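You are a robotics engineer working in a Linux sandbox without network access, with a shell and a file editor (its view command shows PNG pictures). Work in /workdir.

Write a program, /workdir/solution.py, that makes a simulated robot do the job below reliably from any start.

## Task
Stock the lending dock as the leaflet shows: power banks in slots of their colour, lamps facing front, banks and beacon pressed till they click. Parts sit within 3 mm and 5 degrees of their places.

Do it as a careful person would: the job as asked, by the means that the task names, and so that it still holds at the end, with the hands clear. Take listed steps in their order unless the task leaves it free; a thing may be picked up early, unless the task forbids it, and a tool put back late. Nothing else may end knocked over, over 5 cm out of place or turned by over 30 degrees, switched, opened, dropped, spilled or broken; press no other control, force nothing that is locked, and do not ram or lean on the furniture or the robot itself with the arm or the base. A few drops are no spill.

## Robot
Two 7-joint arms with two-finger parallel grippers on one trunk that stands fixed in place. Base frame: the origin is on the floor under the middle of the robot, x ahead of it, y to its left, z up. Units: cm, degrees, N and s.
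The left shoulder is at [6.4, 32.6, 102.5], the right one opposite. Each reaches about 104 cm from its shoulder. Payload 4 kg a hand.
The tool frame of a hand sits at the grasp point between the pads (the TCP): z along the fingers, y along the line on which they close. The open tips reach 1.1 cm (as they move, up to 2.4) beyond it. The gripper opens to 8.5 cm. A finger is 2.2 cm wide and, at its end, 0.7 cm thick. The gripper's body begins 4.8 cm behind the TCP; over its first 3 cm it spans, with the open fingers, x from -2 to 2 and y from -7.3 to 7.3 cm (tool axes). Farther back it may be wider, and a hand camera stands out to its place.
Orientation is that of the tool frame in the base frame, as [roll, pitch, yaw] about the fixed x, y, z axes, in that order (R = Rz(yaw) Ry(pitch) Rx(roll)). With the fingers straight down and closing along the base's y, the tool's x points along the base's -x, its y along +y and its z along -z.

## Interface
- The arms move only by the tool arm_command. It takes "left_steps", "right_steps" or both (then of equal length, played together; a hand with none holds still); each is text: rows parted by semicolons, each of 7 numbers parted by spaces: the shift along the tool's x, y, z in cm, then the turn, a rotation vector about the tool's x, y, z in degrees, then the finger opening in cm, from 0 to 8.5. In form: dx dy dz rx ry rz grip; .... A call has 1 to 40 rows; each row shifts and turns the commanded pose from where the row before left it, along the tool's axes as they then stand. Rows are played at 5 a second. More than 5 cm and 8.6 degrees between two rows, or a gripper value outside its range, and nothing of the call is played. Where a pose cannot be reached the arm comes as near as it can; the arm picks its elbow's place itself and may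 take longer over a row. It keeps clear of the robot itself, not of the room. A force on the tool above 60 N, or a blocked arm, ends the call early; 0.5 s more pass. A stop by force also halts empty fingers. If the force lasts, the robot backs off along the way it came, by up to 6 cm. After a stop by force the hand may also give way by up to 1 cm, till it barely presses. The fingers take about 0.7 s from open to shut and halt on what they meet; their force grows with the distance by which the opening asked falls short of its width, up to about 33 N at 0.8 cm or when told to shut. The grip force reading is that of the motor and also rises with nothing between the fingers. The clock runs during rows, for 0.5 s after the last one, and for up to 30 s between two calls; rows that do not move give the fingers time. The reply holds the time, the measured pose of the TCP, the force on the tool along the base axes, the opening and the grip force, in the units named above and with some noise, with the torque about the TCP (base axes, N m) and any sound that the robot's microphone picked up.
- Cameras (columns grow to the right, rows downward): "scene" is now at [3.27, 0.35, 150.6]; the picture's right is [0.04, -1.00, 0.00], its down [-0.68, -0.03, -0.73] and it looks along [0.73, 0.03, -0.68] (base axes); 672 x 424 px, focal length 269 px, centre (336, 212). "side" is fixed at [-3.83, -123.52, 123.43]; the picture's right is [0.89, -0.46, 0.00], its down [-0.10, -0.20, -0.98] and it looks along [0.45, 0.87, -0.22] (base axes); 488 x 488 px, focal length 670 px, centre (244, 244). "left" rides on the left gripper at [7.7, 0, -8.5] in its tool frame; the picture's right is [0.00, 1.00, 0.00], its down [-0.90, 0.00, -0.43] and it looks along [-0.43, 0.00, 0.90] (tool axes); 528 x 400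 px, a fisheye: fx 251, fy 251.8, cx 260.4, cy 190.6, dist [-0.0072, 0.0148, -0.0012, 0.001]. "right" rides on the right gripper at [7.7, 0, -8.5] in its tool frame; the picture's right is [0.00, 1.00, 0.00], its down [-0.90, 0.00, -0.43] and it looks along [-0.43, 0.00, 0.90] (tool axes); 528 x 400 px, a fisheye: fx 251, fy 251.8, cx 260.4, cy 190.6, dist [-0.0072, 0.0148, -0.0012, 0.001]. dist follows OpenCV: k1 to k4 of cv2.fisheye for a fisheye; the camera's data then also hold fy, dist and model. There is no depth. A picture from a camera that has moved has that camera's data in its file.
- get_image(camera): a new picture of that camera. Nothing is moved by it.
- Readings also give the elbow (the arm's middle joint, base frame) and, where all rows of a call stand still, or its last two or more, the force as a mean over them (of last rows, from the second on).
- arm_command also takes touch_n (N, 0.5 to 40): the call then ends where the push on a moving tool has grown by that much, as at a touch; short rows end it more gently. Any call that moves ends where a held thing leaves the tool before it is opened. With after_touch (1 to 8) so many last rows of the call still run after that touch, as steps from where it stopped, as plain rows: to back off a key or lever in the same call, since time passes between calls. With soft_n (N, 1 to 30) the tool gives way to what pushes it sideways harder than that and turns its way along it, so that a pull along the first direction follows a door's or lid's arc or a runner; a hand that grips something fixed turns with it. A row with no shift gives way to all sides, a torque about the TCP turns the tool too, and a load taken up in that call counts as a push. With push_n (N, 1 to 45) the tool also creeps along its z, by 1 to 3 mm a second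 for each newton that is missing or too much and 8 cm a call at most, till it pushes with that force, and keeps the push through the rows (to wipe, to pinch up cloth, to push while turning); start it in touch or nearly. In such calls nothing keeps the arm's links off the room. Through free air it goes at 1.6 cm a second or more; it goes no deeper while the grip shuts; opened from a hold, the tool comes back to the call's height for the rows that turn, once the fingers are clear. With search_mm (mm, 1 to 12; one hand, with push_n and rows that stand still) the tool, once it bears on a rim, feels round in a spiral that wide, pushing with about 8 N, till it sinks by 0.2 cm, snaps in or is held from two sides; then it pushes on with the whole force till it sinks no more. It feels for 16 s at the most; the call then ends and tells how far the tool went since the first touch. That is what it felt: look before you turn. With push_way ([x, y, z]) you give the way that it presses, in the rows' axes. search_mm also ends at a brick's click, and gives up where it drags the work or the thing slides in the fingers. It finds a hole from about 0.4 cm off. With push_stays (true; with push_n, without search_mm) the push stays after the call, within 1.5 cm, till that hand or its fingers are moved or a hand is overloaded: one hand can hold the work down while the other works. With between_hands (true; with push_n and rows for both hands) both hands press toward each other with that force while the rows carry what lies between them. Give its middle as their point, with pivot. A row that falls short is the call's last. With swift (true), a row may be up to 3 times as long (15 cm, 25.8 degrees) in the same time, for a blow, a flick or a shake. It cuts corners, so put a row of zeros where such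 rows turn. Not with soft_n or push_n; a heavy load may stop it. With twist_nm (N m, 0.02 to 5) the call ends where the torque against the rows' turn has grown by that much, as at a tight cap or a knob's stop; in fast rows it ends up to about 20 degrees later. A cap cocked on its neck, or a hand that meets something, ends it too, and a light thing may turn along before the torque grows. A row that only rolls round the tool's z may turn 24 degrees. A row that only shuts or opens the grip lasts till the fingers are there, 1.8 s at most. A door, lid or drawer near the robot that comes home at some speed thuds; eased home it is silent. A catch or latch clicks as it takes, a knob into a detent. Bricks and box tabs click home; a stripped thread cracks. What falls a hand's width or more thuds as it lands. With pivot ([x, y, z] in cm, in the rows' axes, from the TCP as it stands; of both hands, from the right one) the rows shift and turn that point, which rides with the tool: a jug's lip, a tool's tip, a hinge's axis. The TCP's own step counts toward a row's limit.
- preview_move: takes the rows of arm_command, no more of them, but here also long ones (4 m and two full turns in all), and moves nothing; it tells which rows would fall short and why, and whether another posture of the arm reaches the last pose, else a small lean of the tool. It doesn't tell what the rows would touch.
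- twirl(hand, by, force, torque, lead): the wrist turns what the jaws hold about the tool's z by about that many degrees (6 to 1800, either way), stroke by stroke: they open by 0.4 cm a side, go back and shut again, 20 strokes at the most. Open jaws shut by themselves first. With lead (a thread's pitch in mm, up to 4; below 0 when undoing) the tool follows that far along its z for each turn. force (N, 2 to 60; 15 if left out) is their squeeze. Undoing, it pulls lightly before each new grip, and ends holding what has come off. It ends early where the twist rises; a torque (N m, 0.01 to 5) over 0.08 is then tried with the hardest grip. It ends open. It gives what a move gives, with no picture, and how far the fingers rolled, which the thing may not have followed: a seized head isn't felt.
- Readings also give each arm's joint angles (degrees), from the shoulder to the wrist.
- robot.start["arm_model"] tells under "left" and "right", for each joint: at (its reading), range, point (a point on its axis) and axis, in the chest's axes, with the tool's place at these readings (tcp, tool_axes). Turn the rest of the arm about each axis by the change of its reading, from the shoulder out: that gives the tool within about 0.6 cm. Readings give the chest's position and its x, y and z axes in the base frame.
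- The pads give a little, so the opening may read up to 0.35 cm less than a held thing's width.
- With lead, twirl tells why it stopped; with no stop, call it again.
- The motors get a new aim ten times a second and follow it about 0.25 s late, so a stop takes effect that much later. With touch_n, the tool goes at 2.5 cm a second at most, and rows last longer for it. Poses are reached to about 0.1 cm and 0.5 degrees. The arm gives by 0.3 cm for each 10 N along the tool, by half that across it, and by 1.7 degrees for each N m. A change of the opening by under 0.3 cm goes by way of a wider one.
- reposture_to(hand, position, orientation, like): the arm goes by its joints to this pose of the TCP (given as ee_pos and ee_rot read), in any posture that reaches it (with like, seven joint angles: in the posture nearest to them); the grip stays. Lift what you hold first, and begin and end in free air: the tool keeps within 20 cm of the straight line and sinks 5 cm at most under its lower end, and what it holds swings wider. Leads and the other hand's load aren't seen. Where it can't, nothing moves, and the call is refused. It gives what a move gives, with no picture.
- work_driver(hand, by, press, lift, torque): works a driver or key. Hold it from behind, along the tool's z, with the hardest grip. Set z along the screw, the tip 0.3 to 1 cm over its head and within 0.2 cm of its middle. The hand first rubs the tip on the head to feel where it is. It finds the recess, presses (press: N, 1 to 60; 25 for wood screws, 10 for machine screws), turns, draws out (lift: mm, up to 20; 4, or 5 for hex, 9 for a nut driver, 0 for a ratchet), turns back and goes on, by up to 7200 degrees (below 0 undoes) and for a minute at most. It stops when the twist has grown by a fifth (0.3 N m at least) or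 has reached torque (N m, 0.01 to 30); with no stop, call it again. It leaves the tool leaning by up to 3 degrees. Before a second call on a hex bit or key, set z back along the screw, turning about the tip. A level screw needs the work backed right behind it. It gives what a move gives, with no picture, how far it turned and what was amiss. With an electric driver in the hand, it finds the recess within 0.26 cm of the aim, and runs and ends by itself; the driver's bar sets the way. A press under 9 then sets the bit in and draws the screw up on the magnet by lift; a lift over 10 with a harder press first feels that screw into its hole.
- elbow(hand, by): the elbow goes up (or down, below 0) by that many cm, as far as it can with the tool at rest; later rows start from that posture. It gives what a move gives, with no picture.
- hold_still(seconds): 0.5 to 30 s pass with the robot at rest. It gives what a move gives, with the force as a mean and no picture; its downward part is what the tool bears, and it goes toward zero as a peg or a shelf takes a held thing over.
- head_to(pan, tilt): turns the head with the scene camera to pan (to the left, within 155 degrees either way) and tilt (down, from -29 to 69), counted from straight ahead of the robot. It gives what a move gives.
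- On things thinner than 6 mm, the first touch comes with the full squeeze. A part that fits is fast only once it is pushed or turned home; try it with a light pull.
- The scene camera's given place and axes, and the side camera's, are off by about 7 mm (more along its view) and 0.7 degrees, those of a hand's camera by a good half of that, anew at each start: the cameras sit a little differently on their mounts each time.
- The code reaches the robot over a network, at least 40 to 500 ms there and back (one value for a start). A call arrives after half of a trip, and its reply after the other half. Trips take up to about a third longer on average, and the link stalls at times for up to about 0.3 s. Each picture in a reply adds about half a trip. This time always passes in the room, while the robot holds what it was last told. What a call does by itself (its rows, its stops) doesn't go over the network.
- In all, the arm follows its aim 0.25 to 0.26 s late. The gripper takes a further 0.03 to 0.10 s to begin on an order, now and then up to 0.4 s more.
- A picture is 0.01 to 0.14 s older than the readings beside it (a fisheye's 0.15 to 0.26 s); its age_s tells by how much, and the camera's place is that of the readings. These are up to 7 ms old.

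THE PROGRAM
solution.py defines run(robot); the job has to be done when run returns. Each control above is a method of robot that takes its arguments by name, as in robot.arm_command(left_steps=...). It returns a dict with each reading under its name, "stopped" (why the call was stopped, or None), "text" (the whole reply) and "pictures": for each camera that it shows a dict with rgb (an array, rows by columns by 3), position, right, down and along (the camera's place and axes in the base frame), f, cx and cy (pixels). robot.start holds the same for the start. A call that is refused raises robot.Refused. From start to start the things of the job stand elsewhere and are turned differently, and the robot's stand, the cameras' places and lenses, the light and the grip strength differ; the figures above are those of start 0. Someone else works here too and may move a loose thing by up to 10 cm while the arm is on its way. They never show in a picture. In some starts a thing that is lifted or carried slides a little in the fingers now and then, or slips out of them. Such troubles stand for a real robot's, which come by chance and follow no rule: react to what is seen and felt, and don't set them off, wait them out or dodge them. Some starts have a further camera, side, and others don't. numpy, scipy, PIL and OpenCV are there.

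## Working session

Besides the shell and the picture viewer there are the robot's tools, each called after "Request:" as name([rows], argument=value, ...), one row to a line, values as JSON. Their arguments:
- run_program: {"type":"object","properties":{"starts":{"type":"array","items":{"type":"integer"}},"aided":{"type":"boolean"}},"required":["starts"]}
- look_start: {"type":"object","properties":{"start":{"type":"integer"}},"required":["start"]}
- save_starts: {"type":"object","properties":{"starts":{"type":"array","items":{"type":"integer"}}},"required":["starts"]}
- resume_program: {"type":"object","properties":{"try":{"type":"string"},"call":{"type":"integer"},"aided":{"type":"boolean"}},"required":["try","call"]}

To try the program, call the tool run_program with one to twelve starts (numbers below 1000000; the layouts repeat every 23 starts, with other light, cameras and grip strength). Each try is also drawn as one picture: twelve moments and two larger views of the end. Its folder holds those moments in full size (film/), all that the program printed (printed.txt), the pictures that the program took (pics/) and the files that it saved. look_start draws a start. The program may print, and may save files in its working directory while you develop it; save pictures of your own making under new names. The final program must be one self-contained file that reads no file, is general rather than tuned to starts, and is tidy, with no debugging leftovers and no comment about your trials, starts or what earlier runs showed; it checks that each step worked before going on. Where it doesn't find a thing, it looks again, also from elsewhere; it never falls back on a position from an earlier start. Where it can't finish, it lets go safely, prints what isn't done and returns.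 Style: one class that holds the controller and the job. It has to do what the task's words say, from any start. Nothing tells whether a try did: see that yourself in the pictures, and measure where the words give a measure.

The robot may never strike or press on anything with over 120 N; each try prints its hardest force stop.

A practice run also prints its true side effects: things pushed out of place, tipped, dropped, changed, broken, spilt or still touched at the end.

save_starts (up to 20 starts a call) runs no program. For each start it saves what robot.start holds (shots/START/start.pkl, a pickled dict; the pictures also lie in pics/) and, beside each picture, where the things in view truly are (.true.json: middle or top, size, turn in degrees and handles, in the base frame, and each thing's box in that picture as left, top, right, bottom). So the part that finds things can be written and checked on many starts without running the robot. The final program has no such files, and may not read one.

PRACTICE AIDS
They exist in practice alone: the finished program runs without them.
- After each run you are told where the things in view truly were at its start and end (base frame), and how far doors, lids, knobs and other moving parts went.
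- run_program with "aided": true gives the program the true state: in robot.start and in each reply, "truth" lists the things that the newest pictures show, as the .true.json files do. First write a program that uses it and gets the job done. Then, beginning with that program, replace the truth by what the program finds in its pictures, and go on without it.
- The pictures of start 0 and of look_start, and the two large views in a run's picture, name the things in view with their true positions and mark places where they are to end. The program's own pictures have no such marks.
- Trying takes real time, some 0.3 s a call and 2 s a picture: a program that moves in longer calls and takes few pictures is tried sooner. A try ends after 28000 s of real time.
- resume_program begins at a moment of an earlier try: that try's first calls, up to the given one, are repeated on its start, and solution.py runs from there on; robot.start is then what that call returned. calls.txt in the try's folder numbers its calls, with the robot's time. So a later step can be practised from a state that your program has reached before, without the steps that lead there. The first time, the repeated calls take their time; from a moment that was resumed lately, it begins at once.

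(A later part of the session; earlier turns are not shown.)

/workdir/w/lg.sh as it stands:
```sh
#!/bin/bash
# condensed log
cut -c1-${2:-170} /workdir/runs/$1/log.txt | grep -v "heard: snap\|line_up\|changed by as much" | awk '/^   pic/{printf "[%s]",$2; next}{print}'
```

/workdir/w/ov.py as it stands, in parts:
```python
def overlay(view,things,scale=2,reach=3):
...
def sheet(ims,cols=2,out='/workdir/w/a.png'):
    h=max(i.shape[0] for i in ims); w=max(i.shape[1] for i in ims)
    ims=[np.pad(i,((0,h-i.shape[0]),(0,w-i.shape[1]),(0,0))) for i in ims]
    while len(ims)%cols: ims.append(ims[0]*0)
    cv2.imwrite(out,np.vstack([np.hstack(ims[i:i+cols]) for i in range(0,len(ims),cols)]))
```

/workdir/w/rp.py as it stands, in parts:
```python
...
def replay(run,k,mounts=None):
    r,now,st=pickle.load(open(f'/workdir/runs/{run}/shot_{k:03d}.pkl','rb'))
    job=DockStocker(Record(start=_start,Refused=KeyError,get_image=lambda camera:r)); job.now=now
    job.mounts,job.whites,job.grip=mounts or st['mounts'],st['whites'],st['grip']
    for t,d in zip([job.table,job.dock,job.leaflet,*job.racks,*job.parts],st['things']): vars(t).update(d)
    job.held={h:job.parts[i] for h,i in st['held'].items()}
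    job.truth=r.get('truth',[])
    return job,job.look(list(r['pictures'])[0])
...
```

Request:
run_program(starts=[3,9], aided=true)

```text
start 3: the program ran to its end; ended at 1634 s after 636 calls; force stops 0; side effects: dock bank3 was dropped, not set down; dock bank5 was dropped, not set down; dock bank2 was dropped, not set down; dock bank0 was dropped, not set down; picture: runs/013_start3/film.png
truly, at the start (base frame, cm): dock sign middle [71.2, 26.3, 80.3], turned -98.0 degrees; red power bank middle [59.5, -23.9, 80.2], turned -106.0 degrees; teal power bank middle [65.3, 27.1, 80.2], turned -98.0 degrees; yellow power bank middle [54.1, 28.6, 80.2], turned 82.0 degrees; yellow power bank middle [64.8, -25.5, 80.2], turned -106.0 degrees; red power bank middle [59.7, 27.8, 80.2], turned -98.0 degrees; teal power bank middle [54.0, -22.3, 80.2], turned 74.0 degrees; ready beacon middle [48.3, -20.6, 78.5], turned -106.0 degrees; returns rack middle [62.5, 27.5, 75.6], turned -98.0 degrees; returns rack middle [56.7, -23.1, 75.6], turned -106.0 degrees; lending dock middle [60.5, 0.0, 77.5], turned -90.0 degrees
truly, at the end (base frame, cm): dock sign middle [78.5, 25.4, 76.0], turned -103.0 degrees; red power bank middle [60.7, 0.0, 80.8], turned -89.0 degrees; teal power bank middle [55.3, 0.0, 80.8], turned -90.0 degrees; yellow power bank middle [60.7, 8.0, 80.8], turned -90.0 degrees; yellow power bank middle [55.3, -8.0, 80.8], turned -90.0 degrees; red power bank middle [55.3, 8.0, 80.8], turned -90.0 degrees; teal power bank middle [60.7, -8.0, 80.8], turned -90.0 degrees; ready beacon middle [55.8, -15.6, 76.7], turned -98.0 degrees; returns rack middle [56.7, -23.1, 75.6], turned -106.0 degrees; returns rack middle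 [62.5, 27.5, 75.6], turned -98.0 degrees
teal: it is not in the fingers
red: it is not in the fingers
yellow: it is not in the fingers
yellow: it is not in the fingers
teal: it is not in the fingers
teal: the fingers met something on the way to it
teal: the fingers met something on the way to it
red: it is not in the fingers
beacon: it is not in the fingers
beacon: no hand can get hold of it
beacon: no hand can get hold of it
beacon: no hand can get hold of it
beacon: no hand can get hold of it
sign: it is not in the fingers
sign: the left hand finds no place to look from
sign: the left hand finds no place to look from
sign: the left hand finds no place to look from
sign: no hand can get hold of it
Not in the dock: beacon, sign

start 9: the program ran to its end; ended at 1438 s after 695 calls; force stops 0; side effects: dock bank5 was dropped, not set down; dock sign was dropped, not set down; dock bank1 was dropped, not set down; picture: runs/013_start9/film.png
truly, at the start (base frame, cm): dock sign middle [72.2, 11.0, 80.3], turned -107.0 degrees; red power bank middle [63.1, -34.0, 80.2], turned -103.0 degrees; teal power bank middle [66.6, 12.7, 80.2], turned -107.0 degrees; yellow power bank middle [55.7, 16.0, 80.2], turned 73.0 degrees; yellow power bank middle [68.6, -35.2, 80.2], turned -103.0 degrees; red power bank middle [61.1, 14.3, 80.2], turned -107.0 degrees; teal power bank middle [57.6, -32.7, 80.2], turned 77.0 degrees; ready beacon middle [51.8, -31.3, 78.5], turned -103.0 degrees; returns rack middle [60.3, -33.3, 75.6], turned -103.0 degrees; lending dock middle [60.5, -10.0, 77.5], turned -90.0 degrees; returns rack middle [63.8, 13.5, 75.6], turned -107.0 degrees
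truly, at the end (base frame, cm): dock sign middle [77.9, -1.1, 74.3], turned -9.0 degrees; red power bank middle [60.7, -10.0, 80.8], turned -90.0 degrees; teal power bank middle [55.3, -10.0, 80.8], turned -90.0 degrees; yellow power bank middle [60.7, -2.0, 80.8], turned -90.0 degrees; yellow power bank middle [55.3, -18.0, 80.8], turned -90.0 degrees; red power bank middle [55.3, -2.0, 80.8], turned -90.0 degrees; teal power bank middle [67.7, -25.5, 76.9], turned -86.0 degrees; ready beacon middle [58.9, -25.3, 75.3], turned -131.0 degrees; returns rack middle [60.3, -33.3, 75.6], turned -103.0 degrees
teal: it is not in the fingers
teal: no hand can get hold of it
teal: no hand can get hold of it
teal: no hand can get hold of it
teal: no hand can get hold of it
red: it is not in the fingers
red: the fingers did not get it
yellow: it is not in the fingers
yellow: it is not in the fingers
teal: it is not in the fingers
red: it is not in the fingers
beacon: it is not in the fingers
beacon: no hand can get hold of it
beacon: no hand can get hold of it
beacon: no hand can get hold of it
beacon: the left hand finds no place to look from
sign: it is not in the fingers
sign: no hand can get hold of it
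sign: no hand can get hold of it
sign: no hand can get hold of it
sign: the right hand finds no place to look from
Not in the dock: teal, beacon, sign
```

```bash
cd /workdir; w/lg.sh 013_start3 185 | grep -v "confirm.*True\|insert.*True\|unwind" | sed -n '13,200p' | sed 's/  */ /g; s/\[0. 0. 0. 0.\]//' | grep -v "measure_hold.*1 views slid 0.[01]"
```

```text
 108.1 plan_pick(0.3s) teal right at [0. 0. 4.02] z [ 0. 0. -1.] cam [-1. 0. 0.] w 6.0
DROPPING teal 0.24 [ 54.63 -20.56 94.61 0.01 -0.15 -172. ]
 ! 59 159.1 right ['heard: thud'] [54.62, -20.56, 98.67] [-0.2, -0.3, 0.1] 6.82
PRINT teal: it is not in the fingers
[13] 173.1 search(0.3s) teal [ 57.13 -21.55 80.01 0. 0.01 -172.74] [ 0. -1. 0. 0.] err [ 2.33 -1.15 -2.59] yaw 3.3 tilt 0.0/0 [0.87/1.0]
[14][15][16] 211.5 search(5.0s) teal [ 54.86 -20.48 82.48 -0.29 0.53 -173.98] [ 6. -2. 0. -1.] err [ 0.06 -0.08 -0.12] yaw 2.0 tilt 0.4/0 [-0.74/0.16 0.69/0.79]
 211.5 plan_pick(0.3s) teal right at [0. 0. 4.02] z [ 0. 0. -1.] cam [-1. 0. 0.] w 6.0
[18] 248.3 measure_hold(0.1s) 1 views slid 0.23 share 0.90 G [-0.05 -0.03 4.24] [26. 2. -1. -1.] err [ 0.01 -0.03 -0.18] yaw 0.1 tilt 0.3/0
 268.1 plan_pick(0.3s) red right at [0. 0. 4.02] z [ 0. 0. -1.] cam [ 1. -0. 0.] w 6.0
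DROPPING red 0.15 [ 59.37 -23.26 95.03 0.13 0.18 -16.4 ]
 ! 118 294.6 right ['heard: thud'] [59.39, -23.3, 99.08] [0.4, -0.3, 0.2] 6.8
PRINT red: it is not in the fingers
[21] 309.9 search(0.9s) red [ 54.05 -33.04 80.88 94.34 45.65 -116.96] [ 0. 0. -0. 0.] err [-4.35 2.96 6.08] yaw -9.5 tilt 81.7/90 [-0.89/0.16 0.86/0.84]
[22][23][24] 348.3 search(5.4s) red [ 58.45 -35.96 74.74 98.1 46.13 -99.96] [ 13. 0. -11. 0.] err [ 0.05 0.04 -0.06] yaw -0.5 tilt 89.8/90 [-0.7/0.27 0.88/0.99]
 348.3 plan_pick(0.3s) red right at [-1.76 0. 4.35] z [ 1. 0. -0.09] cam [-0.09 0. -1. ] w 6.0
 409.8 plan_pick(0.3s) yellow left at [0. 0. 4.02] z [ 0. 0. -1.] cam [-1. 0. 0.] w 6.0
DROPPING yellow 0.37 [ 55.6 23.58 94.82 -0.23 0.11 130.5 ]
 ! 176 447.1 left ['heard: thud'] [55.6, 23.6, 98.81] [-0.5, 0.5, -0.7] 6.82
PRINT yellow: it is not in the fingers
[29] 459.0 search(1.2s) yellow [ 54.03 18.61 77.55 -79.7 75.6 66.07]  err [-0.37 0.01 0.65] yaw 10.2 tilt 100.9/65 [-0.9/0.19 0.87/0.88]
[30][31][32] 494.6 search(5.8s) yellow [ 54.39 18.68 76.73 46.68 -53.15 73.07] [ 0. -13. 0. -3.] err [-0.01 0.08 -0.17] yaw -0.2 tilt 65.3/65 [-0.77/0.16 0.99/0.96]
 494.6 plan_pick(4.0s) yellow left at [ 1.7 0. -3.01] z [-0.82 0. -0.57] cam [ 0.57 -0. -0.82] w 6.0
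 529.9 plan_passing(0.4s) at [-0.06 0. 4.52] z [ 0.17 0. -0.98] cam [-0.98 0. -0.17] w 6.0 meet [ 52.57 -8. 103.8 1.18 -34.21 81.3 ]
[34][35] 541.9 measure_hold(0.3s) 2 views slid 0.06 share 0.85 G [ 1.63 0.02 -3.02] [ 6. -17. -2. -6.] err [ 0.1 0.05 -0.16] yaw 0.1 tilt 32.6/33
[36][37][38] 601.0 measure_hold(0.2s) 2 views slid 0.11 share 0.86 G [-0.14 0.05 4.54] [ 32. -14. -8. -6.] err [ 0.06 -0.05 -0.13] yaw 0.1 tilt 0.2/0
 621.4 plan_pick(0.4s) yellow right at [0. 0. 4.02] z [ 0. 0. -1.] cam [ 1. -0. 0.] w 6.0
DROPPING yellow 0.67 [ 58.05 -13.35 96.25 -0.09 0.2 -4.8 ]
 ! 264 661.8 right ['heard: thud'] [58.09, -13.37, 100.3] [-0.4, -0.2, -0.3] 6.81
PRINT yellow: it is not in the fingers
[41] 676.9 search(1.1s) yellow [ 66.78 -18.47 79.54 70.53 82.73 -64.88] [ 0. 0. -1. 0.] err [-2.52 -0.07 2.74] yaw 35.9 tilt 100.2/67 [-0.66/0.82 0.74/0.77]
[42][43][44] 713.1 search(3.8s) yellow [ 69.31 -18.33 76.65 68.95 39.47 -105.38] [21. 1. -3. 0.] err [ 0.01 0.07 -0.15] yaw -0.3 tilt 66.7/67 [-0.74/0.22 0.96/0.99]
 713.1 plan_pick(0.2s) yellow right at [0.05 0. 4.03] z [ 0.26 0. -0.97] cam [-0.97 0. -0.26] w 6.0
 766.0 plan_pick(0.3s) teal left at [0. 0. 4.02] z [ 0. 0. -1.] cam [ 1. -0. 0.] w 6.0
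DROPPING teal 0.74 [57.94 6.76 96.01 -0. -0.1 -2. ]
 ! 320 800.7 left ['heard: thud'] [57.94, 6.78, 100.08] [1.0, -0.3, -0.3] 6.76
PRINT teal: it is not in the fingers
[49] 813.9 search(0.4s) teal [ 59.46 7.19 80. -0. -0. -177.69] [ 0. -1. 0. 0.] err [ 1.46 0.39 -6.4 ] yaw -178.7 tilt 0.0/0 [0.89/0.83]
[50][51][52] 851.7 search(5.3s) teal [ 58.01 6.81 83.06 -179.89 -1.81 -1.49] [ 0. 0. -7. -3.] err [ 0.01 0.01 -3.34] yaw -179.8 tilt 179.0/0 [-0.63/0.1 0.53/0.6]
 851.7 plan_pick(1.8s) teal left at [-0. 0. -2.82] z [0. 0. 1.] cam [ 1. 0. -0.] w 6.0
[53] 865.8 confirm(0.0s) teal False 0.18 [ 0. 0. -7. -3.] err [ 0.11 0.11 -3.34] yaw 178.2 tilt 179.0/0
PRINT teal: the fingers met something on the way to it
[54] 877.6 search(0.4s) teal [ 59.39 7.1 80. -0. -0. -178.76] [ 0. -1. 0. 0.] err [ 1.49 0.4 -6.4 ] yaw 178.2 tilt 0.0/0 [0.94/0.91]
[55][56][57] 915.5 search(5.8s) teal [ 57.95 6.79 80.03 -179.87 -6.84 -0.01] [ 0. 0. -6. -2.] err [ 0.05 0.09 -6.37] yaw -178.6 tilt 180.0/0 [-0.7/0.09 0.26/0.64]
 915.5 plan_pick(2.1s) teal left at [-0. 0. -5.02] z [0. 0. 1.] cam [-1. -0. 0.] w 6.0
[58] 930.2 confirm(0.0s) teal False 0.27 [ 0. 0. -6. -2.] err [-0.55 0.69 -6.67] yaw -172.6 tilt 180.0/8
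PRINT teal: the fingers met something on the way to it
[59] 940.6 search(0.4s) teal [63.2 13.4 79.99 0. 0. 22.28] [1. 0. 0. 0.] err [ 6.2 1.7 -6.41] yaw 7.3 tilt 0.0/0 [0.93/0.82]
 980.7 search(4.8s) teal [56.99 11.72 86.17 -0.05 -0.17 15.16] [15. 5. -2. 1.] err [-0.01 0.02 -0.23] yaw 0.2 tilt 0.2/0 [-0.8/0.08 0.64/0.86]
 980.7 plan_pick(0.4s) teal left at [0. 0. 4.02] z [ 0. 0. -1.] cam [-1. 0. 0.] w 6.0
1024.9 plan_pick(0.5s) red left at [0. 0. 4.02] z [ 0. 0. -1.] cam [ 1. -0. 0.] w 6.0
DROPPING red 0.21 [59.64 27.49 86.32 -0.09 0.21 -7.9 ]
PRINT red: it is not in the fingers
[67]1059.3 search(0.3s) red [ 60.98 39.35 79.99 0. -0. -10.84]  err [-0.32 0.15 0.59] yaw 177.2 tilt 0.0/180 [0.87/0.94]
[68][69][70]1085.6 search(1.5s) red [ 61.36 39.28 79.63 -179.5 13.17 0.07] [ 2. 0. -10. -8.] err [0.06 0.08 0.23] yaw -0.4 tilt 180.0/180 [0.75/0.91 0.88/0.8]
1085.6 plan_pick(1.4s) red left at [-0. 0. -3.52] z [0. 0. 1.] cam [ 1. 0. -0.] w 6.0
1104.3 plan_passing(0.3s) at [0. 0. 4.02] z [ 0. 0. -1.] cam [-1. 0. 0.] w 6.0 meet [ 42.45 -8. 103.8 70.17 -27.14 25.62]
[72][73]1118.8 measure_hold(1.1s) 2 views slid 0.22 share 0.81 G [ 0.03 -0.01 -3.3 ] [ 9. 1. -16. -23.] err [-0.1 -0.06 -0.06] yaw -0.6 tilt 74.6/75
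[74][75][76]1177.1 measure_hold(1.2s) 2 views slid 0.93 share 0.75 G [-0.13 0.05 4.88] [ 29. 6. -19. -23.] err [-0. -0.01 -0.21] yaw 0.3 tilt 2.6/3
1193.5 plan_pick(0.4s) beacon right at [0. 0. 1.76] z [ 0. 0. -1.] cam [ 1. -0. 0.] w 2.5
DROPPING beacon 0.58 [ 55.67 -15.66 90.83 -0.17 0.42 -9.2 ]
 ! 500 1235.0 right ['heard: thud'] [55.7, -15.67, 92.63] [-1.5, -0.3, 0.3] 3.26
PRINT beacon: it is not in the fingers
[79]1249.3 search(1.2s) beacon [ 46.07 -12.85 88.65 7.19 59.89 -12.41]  err [-9.73 2.75 11.95] yaw -5.7 tilt 60.2/0 [-1.0/0.0 0.7/0.67]
[80][81][82]1292.3 search(5.8s) beacon [ 55.83 -15.63 76.61 -0.99 0.22 -16.42]  err [ 0.03 -0.03 -0.09] yaw -8.4 tilt 1.0/0 [-0.99/0.0 0.95/0.94]
[83][84][85]1334.1 search(4.3s) beacon [ 55.82 -15.56 76.55 0.65 0.45 -16.42]  err [ 0.02 0.04 -0.15] yaw -8.4 tilt 0.8/0 [-0.99/0.0 0.99/1.0]
PRINT beacon: no hand can get hold of it
[86]1334.1 search(0.9s) beacon [ 47.5 -13.29 86.66 7.08 63.64 -11.34]  err [-8.3 2.31 9.96] yaw -4.7 tilt 63.9/0 [-1.0/0.0 0.77/0.77]
[87][88][89]1388.4 search(5.3s) beacon [ 55.8 -15.71 76.63 -3.31 2.19 -16.36]  err [-0. -0.11 -0.07] yaw -8.3 tilt 4.0/0 [-1.0/0.0 0.94/0.95]
1432.8 search(5.3s) beacon [ 55.78 -15.55 76.56 0.16 0.77 -16.42]  err [-0.02 0.05 -0.14] yaw -8.4 tilt 0.8/0 [-0.98/0.0 0.96/1.0]
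PRINT beacon: no hand can get hold of it
[93]1432.8 search(1.3s) beacon [ 54.57 -15.5 78.29 -0. -0. -16.42]  err [-1.23 0.1 1.59] yaw -8.4 tilt 0.0/0 [-1.0/0.0 0.56/0.63]
[94][95][96]1488.9 search(5.5s) beacon [ 55.82 -15.6 76.55 -0.33 0.02 -16.42]  err [ 0.02 0. -0.15] yaw -8.4 tilt 0.3/0 [-0.99/0.0 0.96/0.99]
PRINT beacon: no hand can get hold of it
[97]1488.9 search(1.2s) beacon [ 48.49 -13.67 85.31 2.38 42.09 -6.18]  err [-7.31 1.93 8.61] yaw 1.5 tilt 42.1/0 [-1.0/0.0 0.7/0.71]
[98][99][100]1546.9 search(5.2s) beacon [ 55.81 -15.71 76.64 -3.11 1.02 -16.4 ]  err [ 0.01 -0.11 -0.06] yaw -8.4 tilt 3.3/0 [-1.0/0.0 0.93/0.98]
PRINT beacon: no hand can get hold of it
1546.9 plan_pick(0.7s) sign left at [0. 0.11 3.9 ] z [ 0. -0.26 -0.97] cam [-0. 0.97 -0.26] w 0.6
DROPPING sign 0.34 [70.56 23.06 88.35 0.09 -0.1 -6.77]
PRINT sign: it is not in the fingers
[102]1601.6 search(1.3s) sign [ 79.3 25.77 73.47 -123.47 18.44 50.99]  err [ 0.8 0.37 -2.53] yaw 157.4 tilt 117.5/110 [-1.0/0.0 0.84/0.43]
PRINT sign: the left hand finds no place to look from
[103]1601.6 search(1.3s) sign [ 78.49 25.09 74.7 -133.21 6.1 11.55]  err [-0.01 -0.31 -1.3 ] yaw -178.4 tilt 132.9/110 [-1.0/0.0 0.73/0.58]
PRINT sign: the left hand finds no place to look from
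[104]1601.6 search(1.1s) sign [ 80.08 26. 75.13 -1.13 -72.48 -6.07]  err [ 1.58 0.6 -0.87] yaw 7.8 tilt 72.4/110 [-1.0/0.0 0.78/0.72]
PRINT sign: the left hand finds no place to look from
[105]1601.6 search(1.3s) sign [ 79.7 25.99 75.37 -3.05 -71.06 -7.42]  err [ 1.2 0.59 -0.63] yaw 5.7 tilt 71.1/110 [-1.0/0.0 0.82/0.69]
[106][107][108]1634.1 search(5.8s) sign [ 78.46 25.46 75.63 140.49 -15.62 99.46]  err [-0.04 0.06 -0.37] yaw -179.6 tilt 109.4/110 [-0.93/0.0 0.88/0.71]
PRINT sign: no hand can get hold of it
PRINT Not in the dock: beacon, sign
END 1634.1 cpu 290.541757849
```

```bash
cd /workdir && w/lg.sh 013_start9 185 | grep -v "confirm.*True\|insert.*True\|unwind" | sed -n '13,200p' | sed 's/  */ /g; s/\[0. 0. 0. 0.\]//' | grep -v "measure_hold.*1 views slid 0.[01]"
```

```text
 84.1 plan_pick(0.3s) teal right at [-0.03 0. 4.02] z [-0.17 0. -0.98] cam [ 0.98 -0. -0.17] w 6.0
DROPPING teal 0.56 [ 59.57 -23.56 90.13 6.31 -6.77 71.25]
PRINT teal: it is not in the fingers
[13] 153.8 search(1.1s) teal [ 63.54 -23.74 81.45 -18.23 -25.83 -82.96]  err [-4.16 1.76 4.55] yaw -88.0 tilt 28.9/90 [-0.93/0.05 0.84/0.81]
[14][15][16] 188.0 search(4.8s) teal [ 67.8 -25.55 76.85 40.19 84.88 45.23] [ 6. 0. 2. -1.] err [ 0.1 -0.05 -0.05] yaw -1.1 tilt 90.7/90 [-0.82/0.11 0.94/0.92]
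PRINT teal: no hand can get hold of it
[17] 188.0 search(1.2s) teal [ 62.98 -23.57 81.62 -68.53 17.32 -91.04]  err [-4.72 1.93 4.72] yaw -127.9 tilt 62.4/90 [-0.95/0.04 0.71/0.75]
[18][19][20] 233.3 search(5.5s) teal [ 67.82 -25.54 76.86 40.03 84.95 45.3 ] [ 6. 0. 1. -1.] err [ 0.12 -0.04 -0.04] yaw -0.9 tilt 90.6/90 [-0.78/0.16 0.9/0.93]
PRINT teal: no hand can get hold of it
[21] 233.3 search(1.0s) teal [ 63.33 -23.24 79.11 -59.96 70.85 -50.69]  err [-4.37 2.26 2.21] yaw 0.1 tilt 88.8/90 [-0.95/0.05 0.75/0.72]
[22][23][24] 276.4 search(5.0s) teal [ 67.73 -25.52 76.73 39.8 84.68 45.38] [ 8. 0. 2. -1.] err [ 0.03 -0.02 -0.17] yaw -0.4 tilt 90.3/90 [-0.86/0.08 0.92/0.96]
PRINT teal: no hand can get hold of it
[25] 276.4 search(1.2s) teal [ 64.65 -22.79 78.87 91.47 -44.73 -84.31]  err [-3.05 2.71 1.97] yaw -174.4 tilt 89.5/90 [-0.93/0.05 0.76/0.77]
[26][27][28] 318.9 search(5.4s) teal [ 67.72 -25.53 76.75 40.58 84.43 46.03] [ 7. 0. 2. -1.] err [ 0.02 -0.03 -0.15] yaw -0.5 tilt 90.3/90 [-0.81/0.1 0.96/0.95]
PRINT teal: no hand can get hold of it
 318.9 plan_pick(0.4s) red right at [0. 0. 4.02] z [ 0. 0. -1.] cam [ 1. -0. 0.] w 6.0
DROPPING red 0.64 [ 61.86 -20.88 90.19 -0.1 0.01 -6. ]
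PRINT red: it is not in the fingers
[30] 357.1 search(1.2s) red [ 61. -19.97 87.32 -2.49 -1.44 -6.64] [ 2. 0. -0. 0.] err [-0.8 0.73 0.92] yaw -0.7 tilt 2.9/0 [-0.76/0.14 0.88/1.0]
[31][32][33] 379.3 search(4.6s) red [ 61.92 -20.75 80.01 -179.84 7.67 0. ] [ 0. 0. -7. -4.] err [ 0.12 -0.05 -6.39] yaw -178.9 tilt 180.0/0 [-0.47/0.24 0.74/0.57]
 379.3 plan_pick(2.0s) red right at [-0. 0. -3.52] z [0. 0. 1.] cam [ 1. 0. -0.] w 6.0
[34] 392.6 confirm(0.0s) red False 0.05 [ 0. 0. -7. -4.] err [-6.58 0.55 -1.79] yaw -175.9 tilt 180.0/90
 392.6 plan_pick(0.3s) red right at [0. 0. 4.02] z [ 0. 0. -1.] cam [-1. 0. 0.] w 6.0
[35] 394.2 confirm(0.0s) red False 0.09 [ 3. -3. 0. 0.] err [-6.58 0.55 -1.79] yaw -175.9 tilt 0.0/90
PRINT red: the fingers did not get it
[36] 407.8 search(1.1s) red [ 69.33 -21.02 80.89 8.98 92.08 -18.16] [ 1. 0. -1. 0.] err [ 0.43 0.08 -0.91] yaw -0.1 tilt 92.0/90 [-0.73/0.18 0.9/0.94]
[37][38][39] 439.9 search(5.8s) red [ 69.01 -21.14 81.7 13.15 89.6 -13.71] [ 21. 0. -15. -1.] err [ 0.11 -0.04 -0.1 ] yaw -0.1 tilt 90.3/90 [-0.77/0.16 0.88/0.97]
 439.9 plan_pick(1.4s) red right at [-1.22 0. 4.2 ] z [ 1. 0. -0.] cam [ 0. -0. 1.] w 6.0
[41] 471.0 measure_hold(0.1s) 1 views slid 0.35 share 0.80 G [-1.43 0.06 4.24] [ 45. 2. -19. -1.] err [0.31 0.05 0.03] yaw 0.1 tilt 1.8/1
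[42][43] 486.1 measure_hold(1.0s) 2 views slid 0.26 share 0.66 G [-1.55 0.06 4.23] [ 60. 4. -19. -1.] err [ 0.09 -0.05 -0.1 ] yaw 0.1 tilt 2.9/1
 501.4 plan_pick(0.4s) yellow left at [0. 0. 4.02] z [ 0. 0. -1.] cam [-1. 0. 0.] w 6.0
DROPPING yellow 0.74 [59.68 1.87 94.57 0.03 -0.1 35.4 ]
PRINT yellow: it is not in the fingers
[46] 551.9 search(0.4s) yellow [65.31 2.04 79.97 -0. 0. 14.64] [2. 0. 0. 0.] err [ 5.71 0.24 -6.43] yaw -20.4 tilt 0.0/0 [0.87/0.82]
[47][48][49] 578.3 search(5.0s) yellow [59.67 1.83 86.19 -0.24 -0.3 35.46] [15. 9. -1. -1.] err [ 0.07 0.03 -0.21] yaw 0.5 tilt 0.4/0 [-0.32/0.11 0.75/0.84]
 578.3 plan_pick(0.5s) yellow left at [0. 0. 4.02] z [ 0. 0. -1.] cam [ 1. -0. 0.] w 6.0
 617.4 plan_pick(0.4s) yellow right at [0. 0. 4.02] z [ 0. 0. -1.] cam [ 1. -0. 0.] w 6.0
DROPPING yellow 0.4 [ 65.25 -30.96 88.98 -0.09 0.11 -9.5 ]
PRINT yellow: it is not in the fingers
[54] 647.1 search(1.1s) yellow [ 66.52 -31.81 80.24 5.29 19.75 0.84] [2. 0. 0. 0.] err [ 1.32 -0.61 -2.36] yaw 4.9 tilt 20.4/0 [-0.62/0.71 0.9/1.0]
[55][56][57] 677.8 search(4.5s) yellow [ 65.28 -31.26 82.47 0.02 -0.04 -5.45] [13. 1. -2. -0.] err [ 0.08 -0.06 -0.13] yaw -0.4 tilt 0.0/0 [-0.76/0.15 0.92/0.87]
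 677.8 plan_pick(0.3s) yellow right at [0. 0. 4.02] z [ 0. 0. -1.] cam [ 1. -0. 0.] w 6.0
[59] 703.6 measure_hold(0.1s) 1 views slid 0.72 share 0.89 G [ 0.06 -0.02 4.73] [19. -2. -2. -2.] err [ 0.03 -0.01 -0.25] yaw -0.1 tilt 0.4/0
[60][61] 718.8 measure_hold(0.2s) 2 views slid 0.02 share 0.95 G [ 0.06 -0.02 4.72] [27. -5. -4. -2.] err [ 0.05 -0.01 -0.19] yaw -0.1 tilt 0.4/0
 733.0 plan_pick(0.4s) teal left at [0. 0. 4.02] z [ 0. 0. -1.] cam [ 1. -0. 0.] w 6.0
DROPPING teal 0.17 [ 66.4 12.2 94.97 0.11 0.09 -15.9 ]
PRINT teal: it is not in the fingers
[64] 769.7 search(0.3s) teal [ 68.59 23.14 79.94 -0.01 0. 161.23] [ 0. -1. 0. 0.] err [-1.21 -0.56 0.54] yaw -2.8 tilt 0.0/180 [0.92/0.98]
[65][66][67] 794.9 search(1.7s) teal [ 69.88 23.81 79.4 -178.38 24.05 -0.02] [ 4. -0. -9. -7.] err [ 0.08 0.11 -0. ] yaw 0.6 tilt 180.0/180 [0.86/0.96 0.93/0.81]
 794.9 plan_pick(2.0s) teal left at [-0. 0. -3.22] z [0. 0. 1.] cam [ 1. 0. -0.] w 6.0
 811.8 plan_passing(0.4s) at [0. 0. 4.02] z [ 0. 0. -1.] cam [-1. 0. 0.] w 6.0 meet [ 42.58 8. 103.76 70.17 -27.14 25.62]
[69][70] 823.8 measure_hold(1.2s) 2 views slid 0.21 share 0.78 G [ 0.13 -0.05 -3.08] [ 9. 1. -14. -19.] err [-0.15 -0.1 -0.01] yaw 0.1 tilt 74.8/75
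[71][72][73] 874.5 measure_hold(0.3s) 2 views slid 0.69 share 0.86 G [-0.24 0.06 4.7 ] [ 29. 3. -19. -19.] err [ 0.05 -0.04 -0.21] yaw 0.0 tilt 3.1/3
 884.8 plan_pick(0.4s) red left at [0. 0. 4.02] z [ 0. 0. -1.] cam [ 1. -0. 0.] w 6.0
DROPPING red 0.72 [56.92 2.38 96.49 0. 0.1 -4.6 ]
 ! 439 919.9 left ['heard: thud'] [56.93, 2.37, 100.49] [-0.2, -0.2, -0.2] 6.84
PRINT red: it is not in the fingers
[76] 931.8 search(0.9s) red [ 59.23 2.6 83.35 -2.81 7.79 -14.24] [2. 0. 0. 0.] err [ 2.23 0.3 -3.05] yaw -9.0 tilt 8.3/0 [-0.58/0.41 0.87/0.89]
[77][78][79] 959.5 search(4.5s) red [57.04 2.37 86.17 -0.28 0.09 -4.76] [16. 2. -2. -1.] err [ 0.04 0.07 -0.23] yaw 0.2 tilt 0.3/0 [-0.42/0.23 0.78/0.91]
 959.5 plan_pick(0.3s) red left at [0. 0. 4.02] z [ 0. 0. -1.] cam [-1. 0. 0.] w 6.0
 995.4 plan_pick(0.4s) beacon right at [0. 0. 1.76] z [ 0. 0. -1.] cam [ 1. -0. 0.] w 2.5
DROPPING beacon 0.49 [ 57.01 -27.19 88.95 -0.1 0.01 -8.2 ]
PRINT beacon: it is not in the fingers
[84]1024.8 search(1.0s) beacon [69.05 43.15 91.75 4.11 77.76 -5.1 ]  err [10.15 68.45 16.45] yaw 34.9 tilt 77.8/92 [-0.94/0.0 0.63/0.38]
1048.5 search(5.1s) beacon [ 70.72 52.83 96.19 -159.32 68.2 19.82]  err [11.82 78.13 20.89] yaw 174.7 tilt 165.8/92 [-0.96/0.0 0.36/0.23]
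[88][89][90]1074.2 search(4.2s) beacon [ 73.21 59.42 94.08 -117.47 101.32 34.34]  err [14.31 84.72 18.78] yaw 139.4 tilt 147.4/92 [-0.97/0.0 0.36/0.04]
PRINT beacon: no hand can get hold of it
[91]1074.2 search(1.3s) beacon [ 69.21 41.87 93.48 -130.55 20.52 105.06]  err [10.31 67.17 18.18] yaw -156.9 tilt 102.3/92 [-0.95/0.0 0.62/0.47]
1104.6 search(4.5s) beacon [72.85 53.17 93.28 2.84 66.25 -4.35]  err [13.95 78.47 17.98] yaw 36.1 tilt 66.3/92 [-0.96/0.0 0.39/0.18]
[95][96][97]1131.9 search(5.1s) beacon [ 68.84 57.03 98.74 -178.62 13.78 10.74]  err [ 9.94 82.33 23.44] yaw -147.8 tilt 173.1/92 [-0.95/0.0 0.36/0.34]
PRINT beacon: no hand can get hold of it
[98]1131.9 search(1.3s) beacon [ 65.08 40.68 95.24 9.77 61.48 -16.25]  err [ 6.18 65.98 19.94] yaw 22.9 tilt 62.0/92 [-0.95/0.0 0.66/0.41]
1166.5 search(5.7s) beacon [ 71.92 52.27 93.84 -149.29 82.85 21.46]  err [13.02 77.57 18.54] yaw 162.9 tilt 163.6/92 [-0.95/0.0 0.42/0.21]
[102][103][104]1194.4 search(5.3s) beacon [74.39 56.65 94.97 0.73 73.31 -0.98]  err [15.49 81.95 19.67] yaw 39.9 tilt 73.3/92 [-0.95/0.0 0.41/0.15]
PRINT beacon: no hand can get hold of it
[105]1194.4 search(0.9s) beacon [ 67.75 42.29 93.16 -13.63 57.7 24.19]  err [ 8.85 67.59 17.86] yaw 67.6 tilt 58.8/92 [-0.95/0.0 0.71/0.21]
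[106][107][108]1226.8 search(5.0s) beacon [75.23 53.04 90.63 4.38 63.55 -7.06]  err [16.33 78.34 15.33] yaw 33.1 tilt 63.7/92 [-0.95/0.0 0.54/0.28]
1256.0 search(5.0s) beacon [94.63 56.8 74.73 0.49 56.07 -0.92]  err [35.73 82.1 -0.57] yaw 40.0 tilt 56.1/92 [-0.97/0.0 0.48/0.21]
PRINT beacon: the left hand finds no place to look from
1256.0 plan_pick(0.6s) sign right at [ 0. -2.61 3.86] z [ 0. 0.5 -0.87] cam [-0. -0.87 -0.5 ] w 0.6
DROPPING sign 0.61 [69.26 0.42 89.74 -0.08 0.27 -7.15]
PRINT sign: it is not in the fingers
[113]1290.4 search(1.3s) sign [ 75.02 -0.79 75.55 73.27 42.77 -74.21]  err [-2.88 0.31 1.25] yaw 177.9 tilt 77.6/90 [-0.65/0.15 0.88/0.82]
[114][115][116]1324.6 search(6.1s) sign [ 77.96 -1.12 74.05 62.9 -71.94 62.28]  err [ 0.06 -0.02 -0.25] yaw 0.2 tilt 89.3/90 [-0.92/0.03 0.82/0.81]
1324.6 search(1.5s) beacon [ 56.93 -24.13 78.25 -0. -0. -12.54]  err [-1.97 1.17 2.95] yaw 28.5 tilt 0.0/92 [0.93/0.87]
PRINT sign: no hand can get hold of it
[117]1324.6 search(1.3s) sign [ 75.54 -2.22 75.64 -120.55 -22.54 60.68]  err [-2.36 -1.12 1.34] yaw 94.6 tilt 112.9/90 [-0.67/0.16 0.91/0.53]
[118][119][120]1371.9 search(5.9s) sign [ 77.99 -1.1 73.93 75.84 64.92 -75.73]  err [ 0.09 0. -0.37] yaw -179.9 tilt 90.1/90 [-0.95/0.07 0.81/0.82]
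PRINT sign: no hand can get hold of it
[121]1371.9 search(1.3s) sign [ 75.28 -2.22 75.82 -119.19 -21.64 63.57]  err [-2.62 -1.12 1.52] yaw 92.4 tilt 110.8/90 [-0.62/0.14 0.89/0.58]
[122][123][124]1418.4 search(5.9s) sign [ 78. -1.07 73.97 63. -72.2 62.17]  err [ 0.1 0.03 -0.33] yaw 0.2 tilt 89.6/90 [-0.92/0.05 0.82/0.82]
1418.4 search(5.6s) beacon [102.4 54.11 76.64 -68.1 39.43 104.02]  err [43.5 79.41 1.34] yaw 160.9 tilt 66.4/92 [-0.92/0.0 0.43/0.28]
PRINT sign: no hand can get hold of it
[125]1418.4 search(1.4s) sign [ 76.67 -0.94 74.11 76.01 49.08 -71.7 ]  err [-1.23 0.16 -0.19] yaw 178.9 tilt 83.0/90 [-0.63/0.15 0.95/0.88]
PRINT sign: the right hand finds no place to look from
PRINT Not in the dock: teal, beacon, sign
END 1418.4 cpu 336.881368455
```

```bash
cd /workdir/w && cat > t6.py <<'E'
from rp import *
ims=[]
for run,k in (('013_start3',83),('013_start3',106),('013_start3',108),('013_start9',14),('013_start9',114),('013_start9',116)):
    job,v=replay(run,k); ims.append(overlay(v,[],1))
sheet(ims,3)
E
python3 t6.py
```

```text
(no output)
```

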